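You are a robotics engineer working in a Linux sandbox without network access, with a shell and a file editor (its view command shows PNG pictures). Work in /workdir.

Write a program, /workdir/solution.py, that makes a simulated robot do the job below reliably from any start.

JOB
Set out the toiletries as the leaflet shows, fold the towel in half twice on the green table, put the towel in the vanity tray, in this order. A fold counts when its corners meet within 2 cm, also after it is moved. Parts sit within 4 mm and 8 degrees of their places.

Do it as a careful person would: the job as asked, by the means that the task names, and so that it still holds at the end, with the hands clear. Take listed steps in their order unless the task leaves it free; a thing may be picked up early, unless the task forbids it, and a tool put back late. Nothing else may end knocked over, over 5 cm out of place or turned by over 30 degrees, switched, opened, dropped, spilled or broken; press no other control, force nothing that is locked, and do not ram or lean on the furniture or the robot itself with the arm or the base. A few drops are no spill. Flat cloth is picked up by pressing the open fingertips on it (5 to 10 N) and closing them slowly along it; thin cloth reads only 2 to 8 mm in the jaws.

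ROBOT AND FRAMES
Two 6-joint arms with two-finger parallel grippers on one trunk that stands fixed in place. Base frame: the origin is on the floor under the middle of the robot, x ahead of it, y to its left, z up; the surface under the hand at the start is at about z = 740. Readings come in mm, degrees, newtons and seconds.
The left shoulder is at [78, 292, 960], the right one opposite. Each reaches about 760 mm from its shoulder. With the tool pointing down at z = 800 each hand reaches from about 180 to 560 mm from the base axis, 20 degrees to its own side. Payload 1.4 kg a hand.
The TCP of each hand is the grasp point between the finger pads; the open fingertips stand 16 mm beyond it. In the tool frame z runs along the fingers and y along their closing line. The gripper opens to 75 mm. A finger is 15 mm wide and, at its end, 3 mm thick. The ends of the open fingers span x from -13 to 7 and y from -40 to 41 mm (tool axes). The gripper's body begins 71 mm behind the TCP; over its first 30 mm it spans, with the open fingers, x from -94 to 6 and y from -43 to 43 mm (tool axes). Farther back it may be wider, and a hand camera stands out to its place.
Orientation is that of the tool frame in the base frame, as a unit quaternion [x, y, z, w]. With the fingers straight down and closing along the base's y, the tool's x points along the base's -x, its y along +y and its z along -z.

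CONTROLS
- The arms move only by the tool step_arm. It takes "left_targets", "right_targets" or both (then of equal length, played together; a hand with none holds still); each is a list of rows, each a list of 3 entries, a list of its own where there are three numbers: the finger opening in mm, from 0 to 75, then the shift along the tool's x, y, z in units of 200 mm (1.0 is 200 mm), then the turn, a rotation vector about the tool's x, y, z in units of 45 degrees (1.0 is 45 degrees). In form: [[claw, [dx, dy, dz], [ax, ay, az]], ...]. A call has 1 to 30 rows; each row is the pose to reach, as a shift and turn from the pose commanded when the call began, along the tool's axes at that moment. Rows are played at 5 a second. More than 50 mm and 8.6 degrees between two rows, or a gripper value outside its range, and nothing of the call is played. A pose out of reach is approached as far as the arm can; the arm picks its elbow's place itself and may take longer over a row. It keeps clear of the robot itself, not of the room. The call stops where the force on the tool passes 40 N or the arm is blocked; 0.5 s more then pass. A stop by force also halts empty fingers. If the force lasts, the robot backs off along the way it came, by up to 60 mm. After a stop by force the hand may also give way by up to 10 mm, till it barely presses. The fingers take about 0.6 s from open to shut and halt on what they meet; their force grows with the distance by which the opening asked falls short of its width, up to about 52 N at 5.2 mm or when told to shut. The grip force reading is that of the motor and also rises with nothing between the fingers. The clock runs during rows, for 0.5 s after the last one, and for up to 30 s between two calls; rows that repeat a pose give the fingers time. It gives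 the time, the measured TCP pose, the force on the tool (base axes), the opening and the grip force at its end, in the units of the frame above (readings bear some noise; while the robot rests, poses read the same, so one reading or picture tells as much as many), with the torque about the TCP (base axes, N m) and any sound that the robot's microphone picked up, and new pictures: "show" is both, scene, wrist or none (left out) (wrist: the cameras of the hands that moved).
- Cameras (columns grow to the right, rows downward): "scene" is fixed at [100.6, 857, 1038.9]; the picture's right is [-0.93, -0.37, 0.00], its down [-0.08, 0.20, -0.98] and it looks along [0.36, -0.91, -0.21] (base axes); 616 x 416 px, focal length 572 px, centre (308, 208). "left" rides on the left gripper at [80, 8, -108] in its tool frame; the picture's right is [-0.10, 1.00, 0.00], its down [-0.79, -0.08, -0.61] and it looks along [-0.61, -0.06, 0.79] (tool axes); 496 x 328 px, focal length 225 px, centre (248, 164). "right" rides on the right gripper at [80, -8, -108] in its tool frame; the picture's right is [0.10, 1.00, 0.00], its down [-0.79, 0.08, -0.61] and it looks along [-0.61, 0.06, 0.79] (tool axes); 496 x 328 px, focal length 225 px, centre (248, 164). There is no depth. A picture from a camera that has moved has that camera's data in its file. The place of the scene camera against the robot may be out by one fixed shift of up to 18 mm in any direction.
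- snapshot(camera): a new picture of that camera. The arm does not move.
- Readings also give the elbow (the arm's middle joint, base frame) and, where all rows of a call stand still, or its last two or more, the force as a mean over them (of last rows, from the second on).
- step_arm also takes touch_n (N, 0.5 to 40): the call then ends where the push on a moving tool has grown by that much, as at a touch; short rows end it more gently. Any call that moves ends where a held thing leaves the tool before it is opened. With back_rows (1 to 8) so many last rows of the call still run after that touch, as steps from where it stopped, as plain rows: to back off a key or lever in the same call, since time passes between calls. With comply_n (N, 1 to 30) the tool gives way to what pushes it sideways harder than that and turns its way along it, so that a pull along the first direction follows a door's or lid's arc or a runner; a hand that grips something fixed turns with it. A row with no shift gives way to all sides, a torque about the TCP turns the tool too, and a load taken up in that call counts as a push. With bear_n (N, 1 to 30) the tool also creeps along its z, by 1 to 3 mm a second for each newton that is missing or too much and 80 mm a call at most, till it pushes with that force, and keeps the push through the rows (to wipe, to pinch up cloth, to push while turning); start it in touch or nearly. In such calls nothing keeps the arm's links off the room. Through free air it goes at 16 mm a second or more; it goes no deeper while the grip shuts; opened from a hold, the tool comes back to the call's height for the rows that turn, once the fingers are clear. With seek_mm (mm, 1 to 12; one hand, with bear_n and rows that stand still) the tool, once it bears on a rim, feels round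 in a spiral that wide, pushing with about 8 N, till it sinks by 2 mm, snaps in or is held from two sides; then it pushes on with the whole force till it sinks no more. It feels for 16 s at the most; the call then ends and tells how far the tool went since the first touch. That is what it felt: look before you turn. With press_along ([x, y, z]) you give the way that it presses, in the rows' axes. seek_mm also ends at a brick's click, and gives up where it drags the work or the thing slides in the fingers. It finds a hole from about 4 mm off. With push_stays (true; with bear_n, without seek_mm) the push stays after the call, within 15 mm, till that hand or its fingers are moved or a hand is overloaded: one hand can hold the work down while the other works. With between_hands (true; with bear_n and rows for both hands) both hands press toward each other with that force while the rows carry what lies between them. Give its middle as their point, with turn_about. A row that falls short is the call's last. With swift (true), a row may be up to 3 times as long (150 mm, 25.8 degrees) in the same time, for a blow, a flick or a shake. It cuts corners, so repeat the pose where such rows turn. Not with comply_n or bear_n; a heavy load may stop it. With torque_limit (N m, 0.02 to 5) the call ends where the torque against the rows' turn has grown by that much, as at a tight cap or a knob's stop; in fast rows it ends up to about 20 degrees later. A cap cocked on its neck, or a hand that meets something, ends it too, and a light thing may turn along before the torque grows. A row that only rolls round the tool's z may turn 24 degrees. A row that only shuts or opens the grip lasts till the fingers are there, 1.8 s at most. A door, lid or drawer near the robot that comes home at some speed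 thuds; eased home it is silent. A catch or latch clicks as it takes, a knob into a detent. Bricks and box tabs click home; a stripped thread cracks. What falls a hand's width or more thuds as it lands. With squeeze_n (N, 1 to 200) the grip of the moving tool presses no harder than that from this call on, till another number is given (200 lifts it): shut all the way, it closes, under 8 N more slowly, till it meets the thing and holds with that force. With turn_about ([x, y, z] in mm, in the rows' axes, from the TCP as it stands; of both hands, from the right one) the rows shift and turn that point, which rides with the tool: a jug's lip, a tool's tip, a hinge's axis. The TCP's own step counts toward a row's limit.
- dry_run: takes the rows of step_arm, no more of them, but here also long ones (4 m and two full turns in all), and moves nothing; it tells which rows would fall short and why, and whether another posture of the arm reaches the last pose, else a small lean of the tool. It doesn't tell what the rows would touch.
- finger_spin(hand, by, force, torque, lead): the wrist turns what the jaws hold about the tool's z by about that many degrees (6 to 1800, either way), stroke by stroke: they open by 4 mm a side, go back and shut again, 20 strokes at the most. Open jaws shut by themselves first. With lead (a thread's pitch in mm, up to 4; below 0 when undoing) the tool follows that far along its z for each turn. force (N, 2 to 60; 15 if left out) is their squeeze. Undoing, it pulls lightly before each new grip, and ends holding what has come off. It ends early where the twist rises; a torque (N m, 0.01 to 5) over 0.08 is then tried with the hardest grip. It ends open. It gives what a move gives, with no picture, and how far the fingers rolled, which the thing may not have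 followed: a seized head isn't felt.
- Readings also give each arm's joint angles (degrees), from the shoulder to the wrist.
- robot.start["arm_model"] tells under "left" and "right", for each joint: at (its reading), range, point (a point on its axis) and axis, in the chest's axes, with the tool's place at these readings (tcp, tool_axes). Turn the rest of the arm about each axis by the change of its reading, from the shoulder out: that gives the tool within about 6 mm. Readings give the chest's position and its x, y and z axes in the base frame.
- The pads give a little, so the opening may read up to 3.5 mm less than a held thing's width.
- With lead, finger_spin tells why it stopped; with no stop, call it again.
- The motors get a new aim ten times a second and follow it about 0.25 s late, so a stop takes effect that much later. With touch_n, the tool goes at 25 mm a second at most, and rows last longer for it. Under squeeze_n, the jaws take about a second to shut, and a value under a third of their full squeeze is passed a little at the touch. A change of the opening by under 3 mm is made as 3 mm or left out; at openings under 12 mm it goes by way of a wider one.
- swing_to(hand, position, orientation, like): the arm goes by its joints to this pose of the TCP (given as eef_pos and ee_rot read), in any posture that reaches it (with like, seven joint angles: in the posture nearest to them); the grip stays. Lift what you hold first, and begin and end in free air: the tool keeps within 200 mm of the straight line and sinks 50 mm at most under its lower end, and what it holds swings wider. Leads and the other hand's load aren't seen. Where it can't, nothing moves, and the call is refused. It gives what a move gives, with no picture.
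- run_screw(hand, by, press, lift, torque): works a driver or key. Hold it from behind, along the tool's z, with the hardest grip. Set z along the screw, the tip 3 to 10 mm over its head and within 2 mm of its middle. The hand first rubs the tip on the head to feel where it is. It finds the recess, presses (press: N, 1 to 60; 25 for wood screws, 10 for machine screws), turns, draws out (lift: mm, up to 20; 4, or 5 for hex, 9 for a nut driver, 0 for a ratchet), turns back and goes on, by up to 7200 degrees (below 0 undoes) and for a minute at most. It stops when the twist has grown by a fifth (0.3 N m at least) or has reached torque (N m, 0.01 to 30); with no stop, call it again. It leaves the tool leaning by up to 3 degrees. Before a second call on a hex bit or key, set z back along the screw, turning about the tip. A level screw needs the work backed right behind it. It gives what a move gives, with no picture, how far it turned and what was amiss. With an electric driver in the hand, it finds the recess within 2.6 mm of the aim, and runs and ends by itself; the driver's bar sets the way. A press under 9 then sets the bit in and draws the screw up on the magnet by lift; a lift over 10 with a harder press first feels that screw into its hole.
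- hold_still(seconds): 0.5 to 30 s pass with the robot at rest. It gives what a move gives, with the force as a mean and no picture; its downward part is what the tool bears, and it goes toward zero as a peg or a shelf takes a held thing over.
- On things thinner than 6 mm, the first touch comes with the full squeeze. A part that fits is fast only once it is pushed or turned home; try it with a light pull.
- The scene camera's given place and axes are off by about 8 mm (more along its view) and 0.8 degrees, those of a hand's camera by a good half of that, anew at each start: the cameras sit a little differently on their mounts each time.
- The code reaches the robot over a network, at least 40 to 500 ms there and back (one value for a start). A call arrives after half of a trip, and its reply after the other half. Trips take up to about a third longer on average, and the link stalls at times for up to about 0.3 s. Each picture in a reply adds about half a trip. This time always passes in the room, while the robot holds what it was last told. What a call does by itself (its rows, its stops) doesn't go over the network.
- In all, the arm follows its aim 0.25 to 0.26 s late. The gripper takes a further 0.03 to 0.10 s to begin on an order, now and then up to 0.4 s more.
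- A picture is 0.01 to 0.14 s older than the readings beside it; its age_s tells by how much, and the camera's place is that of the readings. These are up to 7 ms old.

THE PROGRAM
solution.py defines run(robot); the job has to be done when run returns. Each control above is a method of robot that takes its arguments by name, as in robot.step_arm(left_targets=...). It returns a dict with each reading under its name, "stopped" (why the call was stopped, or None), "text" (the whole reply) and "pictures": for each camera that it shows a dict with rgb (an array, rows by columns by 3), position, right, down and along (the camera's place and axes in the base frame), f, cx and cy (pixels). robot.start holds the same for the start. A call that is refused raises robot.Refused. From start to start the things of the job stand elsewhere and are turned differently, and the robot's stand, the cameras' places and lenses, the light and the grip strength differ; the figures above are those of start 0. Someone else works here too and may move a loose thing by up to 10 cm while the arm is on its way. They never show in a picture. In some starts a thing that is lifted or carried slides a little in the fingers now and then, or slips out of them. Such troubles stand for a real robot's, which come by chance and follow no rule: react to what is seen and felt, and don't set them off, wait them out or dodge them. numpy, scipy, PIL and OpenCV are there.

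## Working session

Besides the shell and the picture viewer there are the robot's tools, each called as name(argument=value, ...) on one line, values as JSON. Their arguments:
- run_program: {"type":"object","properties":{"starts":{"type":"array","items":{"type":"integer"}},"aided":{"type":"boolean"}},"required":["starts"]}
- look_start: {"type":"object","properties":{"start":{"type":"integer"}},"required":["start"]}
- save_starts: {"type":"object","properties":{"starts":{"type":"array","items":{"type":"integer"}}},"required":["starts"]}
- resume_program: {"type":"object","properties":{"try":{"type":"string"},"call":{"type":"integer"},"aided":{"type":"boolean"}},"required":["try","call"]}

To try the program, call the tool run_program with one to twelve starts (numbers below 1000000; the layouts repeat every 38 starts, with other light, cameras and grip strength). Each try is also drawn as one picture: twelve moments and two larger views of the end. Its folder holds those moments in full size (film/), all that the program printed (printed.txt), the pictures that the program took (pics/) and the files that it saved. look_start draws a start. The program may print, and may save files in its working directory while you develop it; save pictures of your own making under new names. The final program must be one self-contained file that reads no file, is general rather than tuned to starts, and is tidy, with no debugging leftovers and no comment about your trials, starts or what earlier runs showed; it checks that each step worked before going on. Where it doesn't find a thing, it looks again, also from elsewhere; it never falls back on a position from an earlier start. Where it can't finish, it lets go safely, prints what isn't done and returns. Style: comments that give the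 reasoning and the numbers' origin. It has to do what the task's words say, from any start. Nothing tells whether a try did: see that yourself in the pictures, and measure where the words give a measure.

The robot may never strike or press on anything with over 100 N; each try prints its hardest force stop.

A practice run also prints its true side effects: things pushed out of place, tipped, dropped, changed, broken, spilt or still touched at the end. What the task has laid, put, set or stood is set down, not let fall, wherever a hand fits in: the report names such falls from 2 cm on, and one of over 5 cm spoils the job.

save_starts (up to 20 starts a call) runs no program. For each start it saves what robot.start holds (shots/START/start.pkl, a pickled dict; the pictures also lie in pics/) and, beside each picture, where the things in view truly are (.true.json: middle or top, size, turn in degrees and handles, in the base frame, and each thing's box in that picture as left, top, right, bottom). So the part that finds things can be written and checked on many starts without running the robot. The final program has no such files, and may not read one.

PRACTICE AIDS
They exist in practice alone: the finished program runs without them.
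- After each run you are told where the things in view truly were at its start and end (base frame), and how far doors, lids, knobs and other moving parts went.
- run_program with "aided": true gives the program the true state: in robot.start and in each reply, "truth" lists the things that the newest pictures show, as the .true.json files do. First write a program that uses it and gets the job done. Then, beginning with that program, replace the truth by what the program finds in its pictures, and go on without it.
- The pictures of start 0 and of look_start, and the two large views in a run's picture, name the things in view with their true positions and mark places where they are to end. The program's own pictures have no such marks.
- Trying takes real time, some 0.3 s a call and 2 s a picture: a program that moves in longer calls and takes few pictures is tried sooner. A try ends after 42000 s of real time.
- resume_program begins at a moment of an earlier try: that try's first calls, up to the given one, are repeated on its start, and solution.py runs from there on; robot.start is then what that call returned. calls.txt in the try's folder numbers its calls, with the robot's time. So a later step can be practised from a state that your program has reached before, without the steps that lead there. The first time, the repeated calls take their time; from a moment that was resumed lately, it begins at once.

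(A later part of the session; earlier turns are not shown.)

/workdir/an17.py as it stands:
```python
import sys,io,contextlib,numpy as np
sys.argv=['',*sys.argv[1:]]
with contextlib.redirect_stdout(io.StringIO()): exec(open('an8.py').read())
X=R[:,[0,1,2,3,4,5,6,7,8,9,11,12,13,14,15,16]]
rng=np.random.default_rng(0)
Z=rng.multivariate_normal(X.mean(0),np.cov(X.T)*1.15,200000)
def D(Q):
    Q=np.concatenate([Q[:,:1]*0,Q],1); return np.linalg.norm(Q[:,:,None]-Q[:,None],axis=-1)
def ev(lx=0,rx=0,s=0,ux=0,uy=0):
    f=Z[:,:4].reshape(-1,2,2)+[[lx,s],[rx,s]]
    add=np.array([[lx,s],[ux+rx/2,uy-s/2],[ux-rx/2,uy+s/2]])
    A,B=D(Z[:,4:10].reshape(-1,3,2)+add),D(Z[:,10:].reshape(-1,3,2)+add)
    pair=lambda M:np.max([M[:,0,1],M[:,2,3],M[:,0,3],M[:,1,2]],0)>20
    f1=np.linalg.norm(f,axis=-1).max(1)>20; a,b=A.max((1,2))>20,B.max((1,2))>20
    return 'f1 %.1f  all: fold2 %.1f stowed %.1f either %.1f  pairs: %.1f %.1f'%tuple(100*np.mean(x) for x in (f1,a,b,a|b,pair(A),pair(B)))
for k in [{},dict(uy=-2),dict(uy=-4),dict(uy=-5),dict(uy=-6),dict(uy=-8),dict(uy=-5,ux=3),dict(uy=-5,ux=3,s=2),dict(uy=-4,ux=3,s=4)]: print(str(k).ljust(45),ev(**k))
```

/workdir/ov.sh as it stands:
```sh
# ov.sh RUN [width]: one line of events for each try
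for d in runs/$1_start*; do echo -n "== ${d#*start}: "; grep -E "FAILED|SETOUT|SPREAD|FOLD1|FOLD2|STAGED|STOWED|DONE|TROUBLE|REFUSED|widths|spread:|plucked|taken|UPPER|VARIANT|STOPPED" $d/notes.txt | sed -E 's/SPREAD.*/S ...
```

```bash
cd /workdir; bash ov.sh 072; python3 an8.py 072; sed -i 's/^for k in \[.*\]: print/for k in [{},dict(uy=-1),dict(uy=-2),dict(uy=-3),dict(ux=-2),dict(uy=-2,ux=-2)]: print/' an17.py; python3 an17.py 072; grep -h "unreached" runs/072_*/notes.txt; grep -hE "\] (pinched \[|coming back|down|FOLD1|FOLD2)|inset" runs/072_start1053/notes.txt | cut -c1-150
```

```text
== 1049: [222] SETOUT [360] SPREAD [388] FOLD1 [2, 14] [401] widths [140.2 142.9] [425] FOLD2 [16] [475] STAGED 15 [502] STOWED 12 [509] DONE 
== 1050: [200] TROUBLE the soap is not between the fingers [250] SETOUT [333] SPREAD [362] FOLD1 [4, 18] [375] widths [140.6 144.1] [399] FOLD2 [8] [447] STAGED 9 [474] STOWED 8 [481] DONE 
== 1051: [225] SETOUT [355] SPREAD [385] FOLD1 [3, 16] [398] widths [141.3 140.3] [422] FOLD2 [18] [468] STAGED 17 [495] STOWED 14 [502] DONE 
== 1052: [326] SETOUT [464] taken [486] SPREAD [514] FOLD1 [6, 12] [527] widths [141.3 140.1] [551] FOLD2 [19] [602] STAGED 17 [628] STOWED 15 [635] DONE 
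== 1053: [222] SETOUT [325] SPREAD [353] FOLD1 [1, 25] [366] widths [141.4 143.2] [390] FOLD2 [11] [439] STAGED 12 [465] STOWED 17 [472] DONE 
== 1054: [218] SETOUT [395] SPREAD [423] FOLD1 [4, 15] [436] widths [138.6 144.8] [460] FOLD2 [16] [509] STAGED 15 [535] STOWED 13 [542] DONE 
== 1055: [235] SETOUT [349] SPREAD [377] FOLD1 [5, 13] [391] widths [140.8 142.3] [415] FOLD2 [14] [466] STAGED 14 [489] STOWED 13 [496] DONE 
== 1056: [215] SETOUT [344] SPREAD [372] FOLD1 [7, 15] [385] widths [143.5 143.9] [409] FOLD2 [17] [459] STAGED 17 [486] STOWED 11 [493] DONE 
== 1057: [224] SETOUT [370] SPREAD [399] FOLD1 [7, 15] [412] widths [141.1 142.5] [436] FOLD2 [17] [482] STAGED 16 [515] STOWED 12 [522] DONE 
== 1058: [245] SETOUT [328] SPREAD [340] STOPPED (right hand): the held thing left the tool [343] FAILED 0 the towel is not in the fingers [359] SPREAD [387] FOLD1 [4, 12] [397] widths [143. 144.5] [421] FOLD2 [17] [467] STAGED 17 [493] STOWED 14 [500] DONE 
== 1059: [213] SETOUT [303] SPREAD [331] FOLD1 [1, 20] [344] widths [142.9 144.1] [368] FOLD2 [12] [416] STAGED 11 [442] STOWED 7 [449] DONE 
== 1061: [248] SETOUT [352] SPREAD [380] FOLD1 [1, 15] [393] widths [142.5 143.5] [417] FOLD2 [12] [463] STAGED 13 [490] STOWED 10 [497] DONE 
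072_start1049 [ 1  2  0 14] [ 1  2  9 13  5  0] 15 [ 2 -2 11  7  5 -5] 13
072_start1050 [ 2  4 -3 18] [2 5 2 8 3 0] 8 [ 3  3  4  6  3 -2] 8
072_start1051 [ 1  3 -3 16] [ 1  4  5 17  3  7] 17 [ 1  1  7 13  3  3] 14
072_start1052 [ 1  6 -3 11] [ 0  6  6 18  4  6] 18 [ 0  2  8 13  5  2] 15
072_start1053 [ 0  1  1 25] [  0   0   0 -11  -1  -5] 11 [  0  -3   1 -17  -6 -15] 17
072_start1054 [ 1  4 -5 14] [ 0  4  2 16  2  1] 16 [ 2  0  3  9 -3 -3] 13
072_start1055 [ 0  5 -2 13] [ 0  5  3 14  2  0] 14 [-1  1  2  7  0 -6] 13
072_start1056 [ 2  7 -5 14] [ 2  7  4 17  5  4] 17 [ 1  2  6 10  3 -1] 11
072_start1057 [ 3  6  0 15] [ 2  6  9 15  5  8] 17 [ 2  4  8 10  4  5] 12
072_start1058 [ 0 -4  1 12] [-4 -3  4 11 -4 -4] 17 [-2 -2  4  7 -2 -6] 14
072_start1059 [ 1  2 -2 20] [ 1  2 -1  7 -4 -4] 11 [ 2  0  2  3 -3 -3] 7
072_start1061 [-1 -1 -2 15] [-2  1  3 10  0 -2] 12 [ 0  0  5  5  2 -5] 10
[ 0.9  2.9 -1.9 15.6  0.2  3.2  3.8 11.2  1.7  0.9 14.8  0.8  0.5  5.1  6.1  0.9 -3.  12.7]
[1.  3.  2.  3.7 1.7 2.8 3.  7.6 3.1 4.3 3.2 1.4 2.  2.9 7.5 3.5 5.  2.7]
{}                                            f1 15.1  all: fold2 19.4 stowed 8.3 either 19.7  pairs: 9.5 4.6
{'uy': -1}                                    f1 15.1  all: fold2 16.8 stowed 7.1 either 17.3  pairs: 8.5 4.0
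{'uy': -2}                                    f1 15.1  all: fold2 14.7 stowed 6.2 either 15.5  pairs: 7.9 3.5
{'uy': -3}                                    f1 15.1  all: fold2 13.0 stowed 5.6 either 14.0  pairs: 7.4 3.4
{'ux': -2}                                    f1 15.1  all: fold2 17.9 stowed 7.3 either 18.4  pairs: 8.7 4.1
{'uy': -2, 'ux': -2}                          f1 15.1  all: fold2 13.6 stowed 5.6 either 14.5  pairs: 7.4 3.3
[338] pinched [[268,201,3],[311,-193,5],[57,-217,2],[18,173,17]] tips [[20,163,5],[53,-196,5]] D []
[349] coming back [[-11,204,10],[-27,-189,3],[59,-200,69],[55,190,85]] tips [[56,177,76],[56,-179,74]] D [68]
[350] down [[-12,204,3],[-27,-188,3],[-12,-167,13],[1,204,26]] tips [[0,193,16],[-14,-146,19]] D [13, 26]
[353] FOLD1 [[-11,204,8],[-28,-188,3],[-27,-163,13],[-11,205,14]]   D [1, 25]
[369]   inset 2 [ 7.93 -1.04  0.  ] True
[372]   inset 2 [ 4.92 22.05  0.  ] True
[381] pinched [[-11,204,8],[-21,-184,14],[-30,-158,12],[-11,205,14]] tips [[18,-157,5]] D [1, 27]
[387] down [[-12,204,6],[26,-54,41],[1,-13,17],[0,1,6]] tips [[36,183,25]] D [61]
[390] FOLD2 [[-12,205,5],[-1,-5,23],[0,-11,11],[0,0,6]]   D [11]
[405]   inset 4 [ -0.94 -11.96   0.  ] True
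```

```bash
cd /workdir && ls && wc -l src/*.py && cat build.py && cat src/60_towel.py
```

```text
an1.py
an10.py
an10b.py
an11.py
an12.py
an13.py
an14.py
an15.py
an16.py
an17.py
an18.py
an19.py
an2.py
an3.py
an4.py
an5.py
an6.py
an7.py
an8.py
an9.py
both.py
build.py
cases.pkl
ck0.py
col0.py
col1.py
col2.py
col3.pkl
col3.py
col4.py
col5.py
col6.pkl
col6.py
col7.py
dr0.py
ed.py
exp
fr0.pkl
fr0.py
fr1.py
fr2.py
it0.py
it1.py
it2.py
it3.py
it4.pkl
it4.py
it5.py
it6.py
it7.py
it8.py
it9.py
judge.py
kin.py
ks.py
lay.py
mk30.py
mont.py
nf.sh
ov.sh
pics
pl0.py
pl1.py
pl2.py
pl3.py
pl4.py
rg0.py
rg1.py
rm0.py
rp.py
runs
rw0.py
shots
shots.py
si0.py
si1.py
solution.py
sp.sh
src
st0.py
start0
summ.py
t1.py
t2.py
tip0.py
tip1.py
tn0.py
tr0.py
tr1.pkl
tr1.py
tr2.pkl
tr2.py
tr3.py
tr4.py
v
   101 src/00_head.py
   321 src/10_arm.py
    86 src/20_view.py
   288 src/30_tray.py
   208 src/40_room.py
   172 src/50_items.py
   372 src/55_setout.py
   724 src/60_towel.py
    27 src/70_run.py
   162 src/dev.py
  2461 total
"""build.py [exp file] | build.py final"""
import sys,glob
arg=sys.argv[1] if len(sys.argv)>1 else None
src=''.join(open(f).read() for f in sorted(glob.glob('/workdir/src/[0-9]*.py')))
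if arg=='final':
    src=''.join(l for l in src.splitlines(True) if not l.rstrip().endswith('#dbg')).rstrip()+'\n'
else:
    if arg: src+=open(arg).read()
    src+=open('/workdir/src/dev.py').read()
compile(src,'solution.py','exec')
open('/workdir/solution.py','w').write(src)
# ---------------------------------------------------------------- the towel

# The towel's outline as the hand cameras measure it: flat, folded once, and twice with its bulging crease.
SIZE, STRIP, PACKET = np.array([[395.0, 277.0], [400.0, 143.5], [205.0, 142.0]])
CLOTH, PRESSED = 5.5, 3.5  # a layer's thickness, loose and under a fingertip
ONE_LAYER = 5.2  # the fingers read less than this on an edge or a loop of one layer, and about 8 on two
PINCH = np.array([2.0, 0.0, TIP])  # where the shut fingertips meet the table (tool axes)
HEM = 22.0  # an edge is held this far from its corners: a finger's width and some room for error
HANG = 265.0  # the towel's width, less what is between the fingers

# Ways to pinch the cloth: how far inside the edge the inner finger comes down, the opening, and how many layers lie
# under the inner and the outer finger. With less depth an edge slides out; with more, a loop is drawn in beside it.
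Grip = namedtuple("Grip", "depth jaws inner outer")
SHEET, DOUBLE, CREASE = Grip(21, 43, 1, 0), Grip(28, 48, 2, 0), Grip(35, 58, 4, 0)
UPPER_EDGE, LOOP = Grip(21, 43, 2, 2), Grip(66, 36, 2, 2)


class Undone(Failure):
    """A fold is not good, so the towel has to be opened again."""


def from_plinth(points):
    return norm(np.maximum(points - PLINTH, 0)[..., :2])


def strain(arm, points, nearest, farthest):
    """A cost for working outside these distances from the shoulder, or close to the robot's plinth."""
    radius = norm((points - arm.base)[..., :2])
    return (np.maximum(nearest - radius, 0) ** 2 / 100 + np.maximum(radius - farthest, 0) ** 2 / 400
            + np.maximum(75 - from_plinth(points), 0) ** 2 / 8)


class Outline:
    """The towel as seen from above: what no picture shows to be bare table."""

    def __init__(self, room, views, around, in_tray=False):
        self.views = views  #dbg
        self.chart = Chart(around[:2] - 420, around[:2] + 420, 2.0)
        cells = at(self.chart.cells, TRAY_TOP if in_tray else TABLE_Z + CLOTH)
        seen = sum(view.sample(view.free, cells) > 0.9 for view in views)
        bare = sum(view.sample(view.table(4) | (in_tray & view.wood()), cells) > 0.5 for view in views)
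        ground = room.chart.read(room.table if in_tray else room.bare, cells) > 3
        ground &= (room.tray.to_own(cells)[..., 1] > BAY_MIDDLE[1] - BAY_HALF[1] - 10) & (seen > 0)
        rest = ground & (bare <= 0.3 * seen)
        self.mask = largest(ndimage.binary_opening(rest, np.ones((13, 13))))
        self.mask = ndimage.binary_dilation(self.mask, iterations=30, mask=ndimage.binary_opening(rest, iterations=1))
        self.mask = ndimage.binary_fill_holes(self.mask)
        if not self.mask.any():
            raise Failure("the towel is not in sight")
        self.points = cells[self.mask]
        self.middle = self.points.mean(0)
        # The pictures disagree by some millimetres. That shrinks the outline, but not their mean vote.
        self.votes = (1 - bare / np.maximum(seen, 1)) * ndimage.binary_dilation(self.mask, iterations=8, mask=ground)
        self.cover = len(self.points) * self.chart.step ** 2 / SIZE.prod()
        ring = max(cv2.findContours(self.mask.astype(np.uint8), cv2.RETR_EXTERNAL, cv2.CHAIN_APPROX_NONE)[0], key=len)
        ring = ndimage.gaussian_filter1d(cells[ring[:, 0, 1], ring[:, 0, 0]], 1.2, axis=0, mode="wrap")
        way = np.r_[0, np.cumsum(norm(np.diff(ring, axis=0)))]
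        # The rim runs anticlockwise in steps of 4 mm.
        self.rim = rim = between(ring, np.interp(np.arange(0, way[-1], 4), way, np.arange(len(way))))
        self.normals = np.cross(unit(np.roll(rim, -2, 0) - np.roll(rim, 2, 0)), UP)
        self.bends = wrap(bearing(np.roll(rim, -9, 0) - np.roll(rim, -2, 0))
                          - bearing(np.roll(rim, 2, 0) - np.roll(rim, 9, 0)))

    def frame(self, size):
        """The rectangle of this size that holds the outline and shares most edge with it: corners, anticlockwise
        and starting with a long side."""
        shifts, best = np.arange(-120, 121, 2.0), []
        for yaw in np.arange(0, 180, 1.5):
            axes = turn(yaw * UP)[:, :2]
            own = ((self.rim - self.middle) @ axes)[..., None] - shifts
            out = np.abs(own) - size[:, None] / 2
            facing = np.sign(own) * (self.normals @ axes)[..., None] > 0.96
            score = (facing / (1 + (out / 6) ** 2) - np.clip(out - 6, 0, 20) / 10).sum(0) - 0.1 * np.abs(shifts)
            best.append((score.max(1).sum(), yaw, *shifts[score.argmax(1)]))
        _, yaw, *shift = max(best)
        return self.middle + (shift + size / 2 * [[-1, -1], [1, -1], [1, 1], [-1, 1]]) @ turn(yaw * UP)[:, :2].T

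    def plain_part(self, ends):
        """The ends of that part of a frame's side which the rim follows, short of anything turned in at a corner."""
        way = unit(ends[0] - ends[1])
        along = (self.rim - ends[1])[norm(np.cross(self.rim - ends[1], way)) < 12] @ way
        along = np.array([along.max(initial=SIZE[0] / 2), along.min(initial=SIZE[0] / 2)])
        return ends[1] + np.outer(along + np.clip(along - [SIZE[0], 0], -15, 15), way)

    def girth(self, point, way):
        """The mean width of a band of 60 mm that crosses the towel at a point with this bearing."""
        band = np.abs((self.chart.cells - point[:2]) @ heading(way + 90)[:2]) < 30
        return self.votes[band].sum() * self.chart.step ** 2 / 60


def best_match(view, probes, signs):
    """The index of that set of points which best shows cloth (sign 1) and what it lies on (-1) where it should."""
    cloth = cv2.GaussianBlur(view.free * np.where(view.table(4) | view.wood(), -1.0, 1.0), (0, 0), 1.0)
    scores = view.sample(cloth, probes) @ signs
    best = np.unravel_index(scores.argmax(), scores.shape)
    view.score = scores[best] / len(signs), view.sample(view.free, probes[best]).mean()  #dbg
    if scores[best] < 0.55 * max(view.sample(view.free, probes[best]).sum(), 0.6 * len(signs)):
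        note("  no match", np.array(view.score))  #dbg
        raise Failure("the towel's edge is not where it should be")
    return best


def sharpen_corner(view, corner, inward):
    """Where a square corner of cloth on the bare table lies, from a guess of it and of its diagonal's bearing."""
    leg = grid(np.arange(8, 60, 6), [-5, -3, -1, 1, 3, 5]).reshape(-1, 2)
    probes, signs = at(np.r_[leg, leg[:, ::-1]], 0.0), np.tile(np.sign(leg[:, 1]), 2)
    for step, count in ((2.5, 20), (0.6, 5)):
        places = at(corner[:2] + grid(*[step * np.arange(-count, count + 1)] * 2).reshape(-1, 2), TABLE_Z + CLOTH / 2)
        yaws = inward + step * np.arange(-6, 7, 2)
        i, j = best_match(view, places[:, None, None] + probes @ turn(np.outer(45 - yaws, UP)), signs)
        corner, inward = places[i], yaws[j]
    note("  corner", view.arm.name, corner, inward, np.array(view.score))  #dbg
    return corner


def sharpen_edge(view, point, inward):
    """Where an edge of cloth on the bare table lies, from a guess of a point of it and the bearing across it."""
    probes = at(grid([-7, -5, -3, -1, 1, 3, 5, 7], np.arange(-24, 25, 6)).reshape(-1, 2), CLOTH)
    places = point + np.outer(np.arange(-35, 35, 0.5), heading(inward))
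    return places[best_match(view, places[:, None] + probes @ turn(-inward * UP), np.sign(probes[:, 0]))]


def top_inset(view, corner, inward, layers):
    """The way from this corner of the outline to the top layer's corner. Seen from outside, each layer's edge
    is a step from dark to bright; the innermost step along either side is the top layer's."""
    depths = np.arange(-4.0, 50)
    leg = at(grid(np.arange(24, 52, 3), depths), 0.0)
    points = at(corner + np.array([leg, leg[..., [1, 0, 2]]]) @ turn((45 - inward) * UP), TABLE_Z + layers * CLOTH + 2)
    light = view.sample(np.log(cv2.GaussianBlur(view.light, (0, 0), 0.8) + 10), points)
    fine, coarse = (ndimage.gaussian_filter(light, (0, 0.5, blur), (0, 0, 1)) for blur in (1, 5))
    sharp = (fine - coarse > 0.04) & (ndimage.minimum_filter1d(view.sample(view.free, points), 11) > 0.9)
    return at(np.median((sharp * depths).max(2), 1)[::-1], 0.0) @ turn((45 - inward) * UP)


def line(left, right, depth=0.0):
    """The middle of a line that far inside an edge with these ends, and the bearing across it."""
    inward = bearing(left - right) - 90
    return at((left + right) / 2, TABLE_Z) + depth * heading(inward), inward


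def over(point, inward, *steps):
    """Stations for a hold, from steps (forth, up, tilt) that count from a point."""
    return [(point + forth * heading(inward) + up * UP, inward, *tilt) for forth, up, *tilt in steps]


class Hold:
    """One or both hands on an edge of the towel. They are led by a point on the line that they grip and by the
    bearing `inward`, across the edge, in which the cloth lay from it at first."""

    def __init__(self, room, grip, places, *stations):
        """`places` tells how far to the left of the point each arm grips."""
        self.room, self.body, self.grip, self.places, self.hung = room, room.body, grip, places, False
        self.tilt = np.degrees(np.arcsin((grip.inner - grip.outer) * PRESSED / grip.jaws))  # both fingertips then bear
        self.sags, self.pitches, self.turns = dict.fromkeys(places, 0.0), {}, {}
        self.choose_turns(*stations)

    def choose_turns(self, *stations):
        """Of the two ways in which a hand can be turned, take the one that suits all stations (point, inward)."""
        for arm in self.places:
            aims = np.array([inward - bearing(self.spot(arm, point, inward) - arm.base) for point, inward in stations])
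            self.turns[arm] = min((90, -90), key=lambda side: np.abs(wrap(aims + side)).max())

    def spot(self, arm, point, inward):
        return point + self.places[arm] * heading(inward + 90) + self.sags[arm] * UP

    def pose(self, arm, point, inward, tilt=0.0, gap=0.0):
        """The hand's place, axes and pitch along the edge. A tilt of the fingers toward `inward` only bends the
        cloth, while any other turn twists it. Open fingers keep exactly to the tilt."""
        leans = [0] if gap else np.arange(-80, 81, 8)
        off, pitch, lean = grid([-16, -8, 0, 8, 16], np.arange(-20, 61, 5), leans).reshape(-1, 3).T
        R = turn(np.outer(-self.tilt - tilt - lean, heading(inward + 90))) @ tool(inward + self.turns[arm] + off, pitch)
        p = self.spot(arm, point, inward) - R @ PINCH
        twist = 1.5 * np.abs(pitch - self.pitches[arm]) if self.pitches else 0.7 * np.abs(pitch)
        cost = 2 * np.abs(off) + 0.6 * np.abs(lean) + twist
        for elbow in (58, 42, 0) if point[2] < TABLE_Z + 70 else (0,):  # a nearly straight arm is hard to steer
            best = self.room.best_pose(arm, p, R, cost, gap, ["arms"], 5.0, elbow)
            if best is not None:
                self.info = (off[best], pitch[best], lean[best])  #dbg
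                return p[best], R[best], pitch[best]
        raise Failure("a part of the towel is out of reach")

    def reaches(self, stations):
        try:
            return all(self.pose(arm, *station) for station in stations for arm in self.places)
        except Failure:
            return False

    def hover(self, point, inward):
        """Open the hands over their places and look."""
        for arm in self.places:
            p, R, _ = self.pose(arm, point - self.grip.jaws / 2 * heading(inward), inward, gap=self.grip.jaws)
            self.room.travel(arm, p + 75 * UP, R)
            self.body.grip(arm, self.grip.jaws, squeeze_n=200)
        return [self.body.look(arm) for arm in self.places]

    def pinch(self, point, inward):
        """The inner finger holds the cloth down while the outer one sweeps the edge up against it."""
        jaws, height = self.grip.jaws, self.grip.inner * PRESSED
        across = heading(inward) * np.cos(np.radians(self.tilt)) + UP * np.sin(np.radians(self.tilt))
        poses = {arm: self.pose(arm, point + height * UP, inward, gap=jaws) for arm in self.places}
        opened = {arm: (p - jaws / 2 * across, R) for arm, (p, R, _) in poses.items()}
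        # A first touch tells the true height: 5 mm of error would be 4 N of pressure.
        self.body.move_all({arm: [(p + 35 * UP, R), (p - np.clip(3.5 * arm.give(), 4, 8) * UP, R)]
                            for arm, (p, R) in opened.items()}, speed=45)
        felt = {arm: (arm.pose()[0] - p)[2] for arm, (p, _) in opened.items()}
        self.body.move_all({arm: [(p + (felt[arm] + z) * UP, R) for z in (14, 2)]
                            for arm, (p, R) in opened.items()}, speed=60)
        gaps = np.r_[jaws, np.linspace(jaws, 0, 18), 0, 0]
        for _ in range(4):
            try:  # without a push from the side, the soft arm would let the inner finger slide by 8 mm first
                self.body.track({arm: (arm.solve(p + felt[arm] * UP - gaps[:, None] / 2 * across, R, arm.q)[0], gaps)
                                 for arm, (p, R, _) in poses.items()}, press=5.5, way=0.35 * across - UP)
                break
            except Slipped:  # the cloth gives way between the pads as it rises: go on from there
                opening = max(arm.opening for arm in poses)
                gaps = np.r_[opening, opening, gaps[gaps < opening], 0]
        for arm, (p, _, pitch) in poses.items():  # an arm that reaches far is truly lower than it reads
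            self.sags[arm], self.pitches[arm] = arm.pose()[0][2] - p[2] + height, pitch
            note("  pinch", arm.name, (arm.pose()[0] - p) @ turn(inward * UP), "gap", arm.opening, arm.force, "pitch", pitch, "felt", felt[arm])  #dbg
< truncated lines 338-583 >
... hangs free, bring it over a goal and let it come to rest."""
        self.hold.lead(over(point, inward, (5, 40), (40, 150)))
        self.hold.hung = True
        start, turned = point + 40 * heading(inward), wrap(self.site[1] - inward)
        self.hold.lead([(at(start + part * (goal - start), TABLE_Z + HANG + 45), inward + part * turned)
                        for part in np.linspace(0, 1, 4)])
        self.body.call("hold_still", seconds=1.0)
        tw(self, "hanging", "scene")  #dbg

    def runway(self, hold):
        """The stations for laying the towel flat while drawing it toward the robot, or None if there is no room."""
        site, ahead = self.site
        steps = np.array([(0, HANG + 18), (-60, HANG - 26), (10 - HANG, 45), (-25 - HANG, 14), (-70 - HANG, 36)])
        for aside, forth in grid([0, 50, 100], np.arange(290, 160, -20)).reshape(-1, 2):
            stations = over(site + aside * heading(ahead - 90), ahead, *(steps + [forth, 0]))
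            if hold.reaches(stations):  # the last is where the fingers open to
                return stations[:-1]
        return None

    def lay_out(self, *taken):
        """Lay the towel down flat; if it has just been taken, hang it up first."""
        stations = self.runway(self.hold)
        if stations is None:
            raise Failure("there is no room to lay the towel down")
        if taken:
            self.hang(*taken, stations[0][0])
        self.middle = at((stations[0][0] + stations[-1][0]) / 2, TABLE_Z)
        self.hold.lead(stations, speed=70)
        tw(self, "laid out", "scene")  #dbg
        self.hold.let_go(self.site[1] + 180)

    def shake_out(self, ends):
        """Lift the towel by a part of its edge, so that whatever is tucked under falls out."""
        self.hold, taken = self.two_handed(ends), line(*ends, SHEET.depth)
        self.hold.hover(*taken)
        self.hold.pinch(*taken)
        tw(self, "taken")  #dbg
        self.lay_out(*taken)

    def pluck(self, outline, number):
        """Lift the towel by its top layer at a corner of the outline, another one each time, so that it falls open."""
        peaks = np.flatnonzero(outline.bends == ndimage.maximum_filter1d(outline.bends, 31, mode="wrap"))
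        points = at(outline.rim[peaks] - LOOP.depth * outline.normals[peaks], TABLE_Z)
        # Folding leaves the towel's own corners at the near left.
        cost = (strain(self.arm, points, 260, 480) + np.maximum(70 - outline.bends[peaks], 0)
                - 15 * outline.normals[peaks] @ heading(self.site[1] + 150))
        best = np.argsort(cost)[number % min(3, len(peaks))]
        inward = bearing(-outline.normals[peaks[best]])
        for deeper in (0, 14, -10, 28):
            taken = points[best] + deeper * heading(inward), inward
            self.set_down()
            self.hold = Hold(self.room, LOOP, {self.arm: 0.0}, taken)
            self.hold.hover(*taken)
            self.hold.pinch(*taken)
            if self.arm.opening < ONE_LAYER:
                break
        tw(self, "plucked", "left")  #dbg
        self.hold.places, side = {self.arm: 120.0}, self.hold.turns[self.arm]
        self.hold.choose_turns(self.site)
        inward += side - self.hold.turns[self.arm]  # a loop is the same from both sides
        self.lay_out(taken[0] - 120 * heading(inward + 90), inward)

    def set_down(self):
        """After a mishap, put down what is still in the hands, and lift them."""
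        hold = self.hold
        if hold and hold.places and hold.hung:
            with suppress(Failure):
                for arm in [arm for arm in hold.places if arm.opening < 1.2]:
                    del hold.places[arm]
                    self.room.park(arm)
                if hold.places:
                    self.lay_out()
        if hold and hold.places:
            for arm in [arm for arm in hold.places if arm.opening > 1.2 and arm.gap == 0]:
                p, R = arm.pose()
                with suppress(Failure):
                    self.body.move(arm, (at(p, min(p[2], self.room.tray.ground(p) + 40)), R), speed=60)
            with suppress(Failure):
                hold.let_go(0.0, 0.0)
        self.body.lift_hands()

    @staticmethod
    def aim(views, ends):
        """The ends of a long side, each as the hand that is over it sees it."""
        ends = [sharpen_corner(view, end, line(*ends)[1] + side) for view, end, side in zip(views, ends, (-45, 45))]
        if abs(norm(ends[0] - ends[1]) - SIZE[0]) > 25:
            raise Failure("the towel's corners are not where they should be")
        return np.array(ends)

    def take_side(self, grip, ends, insets=0.0):
        """Pinch a long side near its corners, which lie so far inside these ends. Returns the line gripped."""
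        self.hold = hold = self.two_handed(ends + insets, grip)
        ends = self.aim(hold.hover(*line(*ends, grip.depth)), ends) + insets
        hold.places = self.span(norm(ends[0] - ends[1]))
        tw(self, "hover")  #dbg
        hold.pinch(*line(*ends, grip.depth))
        tw(self, "pinched", "left", "right")  #dbg
        return line(*ends, grip.depth)

    def take_upper_edge(self):
        """Take a first fold that went askew by its upper layer again. Returns the line gripped, or None."""
        for _ in range(3):
            outline = self.survey()
            ends = self.near_side(outline.frame(STRIP))
            if not (0.4 < outline.cover < 0.6 and self.can_take(ends)):
                break
            note("UPPER")  #dbg
            with suppress(Failure):
                seen = [self.inspect(end, line(*ends)[1] + side, 2) for end, side in zip(ends, (-45, 45))]
                ends, insets = map(np.array, zip(*seen))
                taken = self.take_side(UPPER_EDGE, ends, np.clip(insets, -20, 20))
                if max(arm.opening for arm in self.body.arms) < ONE_LAYER:
                    return taken
            if self.hold.places:
                self.hold.let_go(line(*ends)[1] + 180)
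        return None

    def first_fold(self):
        """Hang the towel from both hands by a long side, lay its lower half down away from the robot, and bring
        the upper half back over it."""
        site, ahead = self.site = self.choose_site()
        taken = (self.creased and self.take_upper_edge()) or self.take_side(SHEET, self.spread())
        hold = self.hold
        taut = SIZE[0] + 6  # the soft arms give by about that much
        hold.places = self.span(taut)
        # The lower edge hangs up to 50 mm off plumb. It is first trailed over the table, so that it cannot tuck under.
        for back in range(90, 19, -10):
            run_up = over(site, ahead, (-back, HANG + 45), (-back, HANG + 18), (20 - back, HANG - 2 - back / 7))
            behind = run_up[0][0] + np.outer(np.linspace(-0.5, 0.5, 9), taut * heading(ahead + 90))
            if from_plinth(behind).min() > 50 and hold.reaches(run_up):
                break
        note("  run-up", back)  #dbg
        self.hang(*taken, run_up[0][0])
        self.middle = site + STRIP[1] / 2 * heading(ahead)
        hold.lead(run_up[1:] + over(site, ahead, (68, HANG - 30), (170, 115)), speed=70)
        hold.lead(over(site, ahead, (138, 105), (90, 96), (55, 72)), speed=70)
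        ends = site + np.outer([0.5, -0.5], SIZE[0] * heading(ahead + 90))
        ends = self.aim([self.body.look(arm) for arm in hold.places], ends)
        # The second fold makes the inner layer some 21 mm too long (pi times the layers' spacing).
        # So lay it a little slack, and short of the end that will be turned over.
        hold.places = self.span(SIZE[0] - 10, 12)
        tw(self, "coming back", "scene")  #dbg
        hold.lead(over(*line(*ends), (24, 35), (14, 2 * CLOTH)), speed=40)  # 14 mm of the edge are in the fingers
        tw(self, "down")  #dbg
        hold.let_go(line(*ends)[1] + 180)
        tw(self, "FOLD1", "scene")  #dbg
        self.creased = True

    def inspect(self, corner, inward, layers):
        """Look closely at a corner from outside. Returns its place and the way on to the top layer's corner."""
        off, pitch = grid(np.arange(-40, 41, 10), np.arange(-10, 41, 5)).reshape(-1, 2).T
        R = tool(inward + off, pitch)
        p = corner - R @ (self.arm.mount()[0] + 200 * np.array([-0.29, 0.0, 0.96]))
        hidden = from_plinth(self.arm.camera(p, R)[0]) < 15
        best = self.room.best_pose(self.arm, p, R, 0.5 * np.abs(off) + np.abs(pitch - 25) + 1e3 * hidden, 0.0)
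        if best is not None:
            self.room.travel(self.arm, p[best], R[best], (TABLE_Z + 90, CRUISE))
        view = (best is None and self.room.look_at(self.arm, corner, 250)) or self.body.look(self.arm)
        corner = sharpen_corner(view, corner, inward)
        note("  inset", layers, top_inset(view, corner, inward, layers), best is not None)  #dbg
        return at(corner, TABLE_Z), top_inset(view, corner, inward, layers)

    def check_corner(self, corner, inward, layers, least, most):
        """The corner's place, if its layers meet: along the strip, the top one may read so far inside it."""
        corner, inset = self.inspect(corner, inward, layers)
        across, along, _ = np.abs(inset @ turn(self.site[1] * UP))
        if across > 16 or not least <= along <= most:
            raise Undone("the towel's corners do not meet")
        return corner

    def second_fold(self):
        """Turn the strip's right end over onto its left end, so that the new crease faces the tray."""
        outline, depth = self.survey(), DOUBLE.depth
        left, right = self.near_side(outline.frame(STRIP))
        inward = bearing(left - right)
        # A layer that overshoots the other by 13 mm makes the strip wider by half of that; a tuck makes it narrower.
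        widths = [outline.girth(end + step * heading(inward), inward - 90) for end, step in ((left, -42), (right, 42))]
        note("  widths", np.array(widths))  #dbg
        tw(self, "strip")  #dbg
        if np.abs(np.array(widths) - STRIP[1]).max() > 6.5:
            raise Undone("the first fold is askew")
        left, right = self.check_corner(left, inward - 135, 2, 0, 9), self.check_corner(right, inward - 45, 2, 2, 23)
        inward = bearing(left - right)
        # The grip is nearer to the loose corners than to the creased side, which is stiff and follows by itself.
        # They swing out by 3 mm as they fall.
        left, right = [left, right] + np.outer(STRIP[1] / 3 + np.array([3, 0]), heading(inward - 90))
        self.hold = hold = Hold(self.room, DOUBLE, {self.arm: 0.0}, (right, inward), (left, inward))
        right = sharpen_edge(hold.hover(right + depth * heading(inward), inward)[0], right, inward)
        hold.pinch(right + depth * heading(inward), inward)
        tw(self, "pinched", "left")  #dbg
        radius = SIZE[0] / 2 - depth  # the arc stays lower than that, so that it does not pull at the half that lies
        arc = [(-7 - (radius - 7) * np.cos(a), 7 * a + 0.8 * radius * np.sin(a), -hold.tilt * min(a / 2, 1))
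               for a in np.radians(np.arange(20, 161, 20))]
        hold.lead(over((left + right) / 2, inward, *arc), speed=70)
        left = sharpen_edge(self.body.look(self.arm), left, inward + 180)
        tw(self, "over")  #dbg
        short = depth + 3.5  # the outline is that of the second layer, which stands out beyond the first
        hold.lead(over(left, inward, (-short, 40, -hold.tilt), (-short, 20, -hold.tilt)), speed=40)
        tw(self, "down", "left")  #dbg
        hold.let_go(inward)
        tw(self, "FOLD2", "scene")  #dbg
        self.middle, self.axis = left - SIZE[0] / 4 * heading(inward), inward

    def find_packet(self):
        """Find the twice folded towel. Returns its length and width, and its rim in the tray's frame."""
        outline = self.survey(330, in_tray=True)
        corners = outline.frame(PACKET)
        self.axis += wrap(bearing(corners[1] - corners[0]) - self.axis, 180)
        own = (outline.rim - outline.middle) @ turn(self.axis * UP)
        self.middle = at(outline.middle + turn(self.axis * UP) @ (own.min(0) + own.max(0)) / 2, TABLE_Z)
        size = np.array([outline.girth(self.middle, self.axis + way) for way in (0, 90)])
        note("packet", self.room.tray.to_own(self.middle), self.axis, size)  #dbg
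        return size, self.room.tray.to_own(outline.rim)

    def check_packet(self):
        size, _ = self.find_packet()
        if np.abs(size - PACKET).max() > 14:
            raise Undone("the second fold is askew")
        self.check_corner(self.middle + turn(self.axis * UP) @ at(size / 2, 0.0), self.axis - 135, 4, 0, 21)
        self.room.look_at_tray()

    def stow(self):
        """Slide the packet up to the tray and draw it in over the rim by its crease. It is never hung up, since that
        shifts its layers."""
        size, rim = self.find_packet()
        room, tray = self.room, self.room.tray
        arm, last = room.nearer_arm(tray.to_room(at(BAY_MIDDLE, 0.0))), tray.yaw + 90
        places = tray.to_room([[x, 295, TABLE_Z] for x in (-40, -55, -70, -85)])
        stage = places[np.maximum(norm((places - arm.base)[:, :2]), 650).argmin()]
        if rim[:, 1].min() > TRAY_HALF[1]:  # under two fingers set wide, it follows 92 % of the hand's turn
            room.make_way(self.arm)
            way = at(np.linspace(self.middle, stage, 3), TABLE_Z + 4 * PRESSED)
            self.slide(way, wrap(last - self.axis) / 0.92, 70.0)
            self.middle, self.axis = stage, last
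            size, rim = self.find_packet()
            pk(self, "STAGED")  #dbg
        if rim[:, 1].max() > TRAY_HALF[1] + 10:
            room.make_way(arm)
            # The drag ends with the crease against the bay's far wall.
            inward, end = self.axis, tray.to_room([-38, -39, TRAY_FLOOR])
            crease = self.middle - size[0] / 2 * heading(inward)
            crease[2] = tray.ground(crease)
            self.hold = hold = Hold(room, CREASE, {arm: 0.0}, (crease, inward), (end, last))
            step = CREASE.depth * heading(inward)
            point = sharpen_edge(hold.hover(crease + step, inward)[0], crease, inward) + step
            hold.pinch(point, inward)
            pk(self, "pinched", arm.name)  #dbg
            # The hand leans away from the toiletries as it comes down, and overshoots so that the open end drops in.
            approach = over(point, inward, (-8, 30), (-30, 50)) + over(end, last, (120, 60, -15), (60, 42, -25))
            landing = over(end, last, (-9, 26, -30), (0, 22, -30))
            hold.lead(approach[:4 if crease[2] == TABLE_Z else 1] + landing, speed=60)
            pk(self, "laid", "scene", arm.name)  #dbg
            hold.let_go(last + 180, 0.4)
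            self.middle, self.axis = end + 70 * heading(last), last
            size, rim = self.find_packet()
        pk(self, "STOWED", "scene")  #dbg
        if (np.abs(rim[:, :2]) > TRAY_HALF + 10).any():
            raise Failure("the towel is not all in the tray")
```

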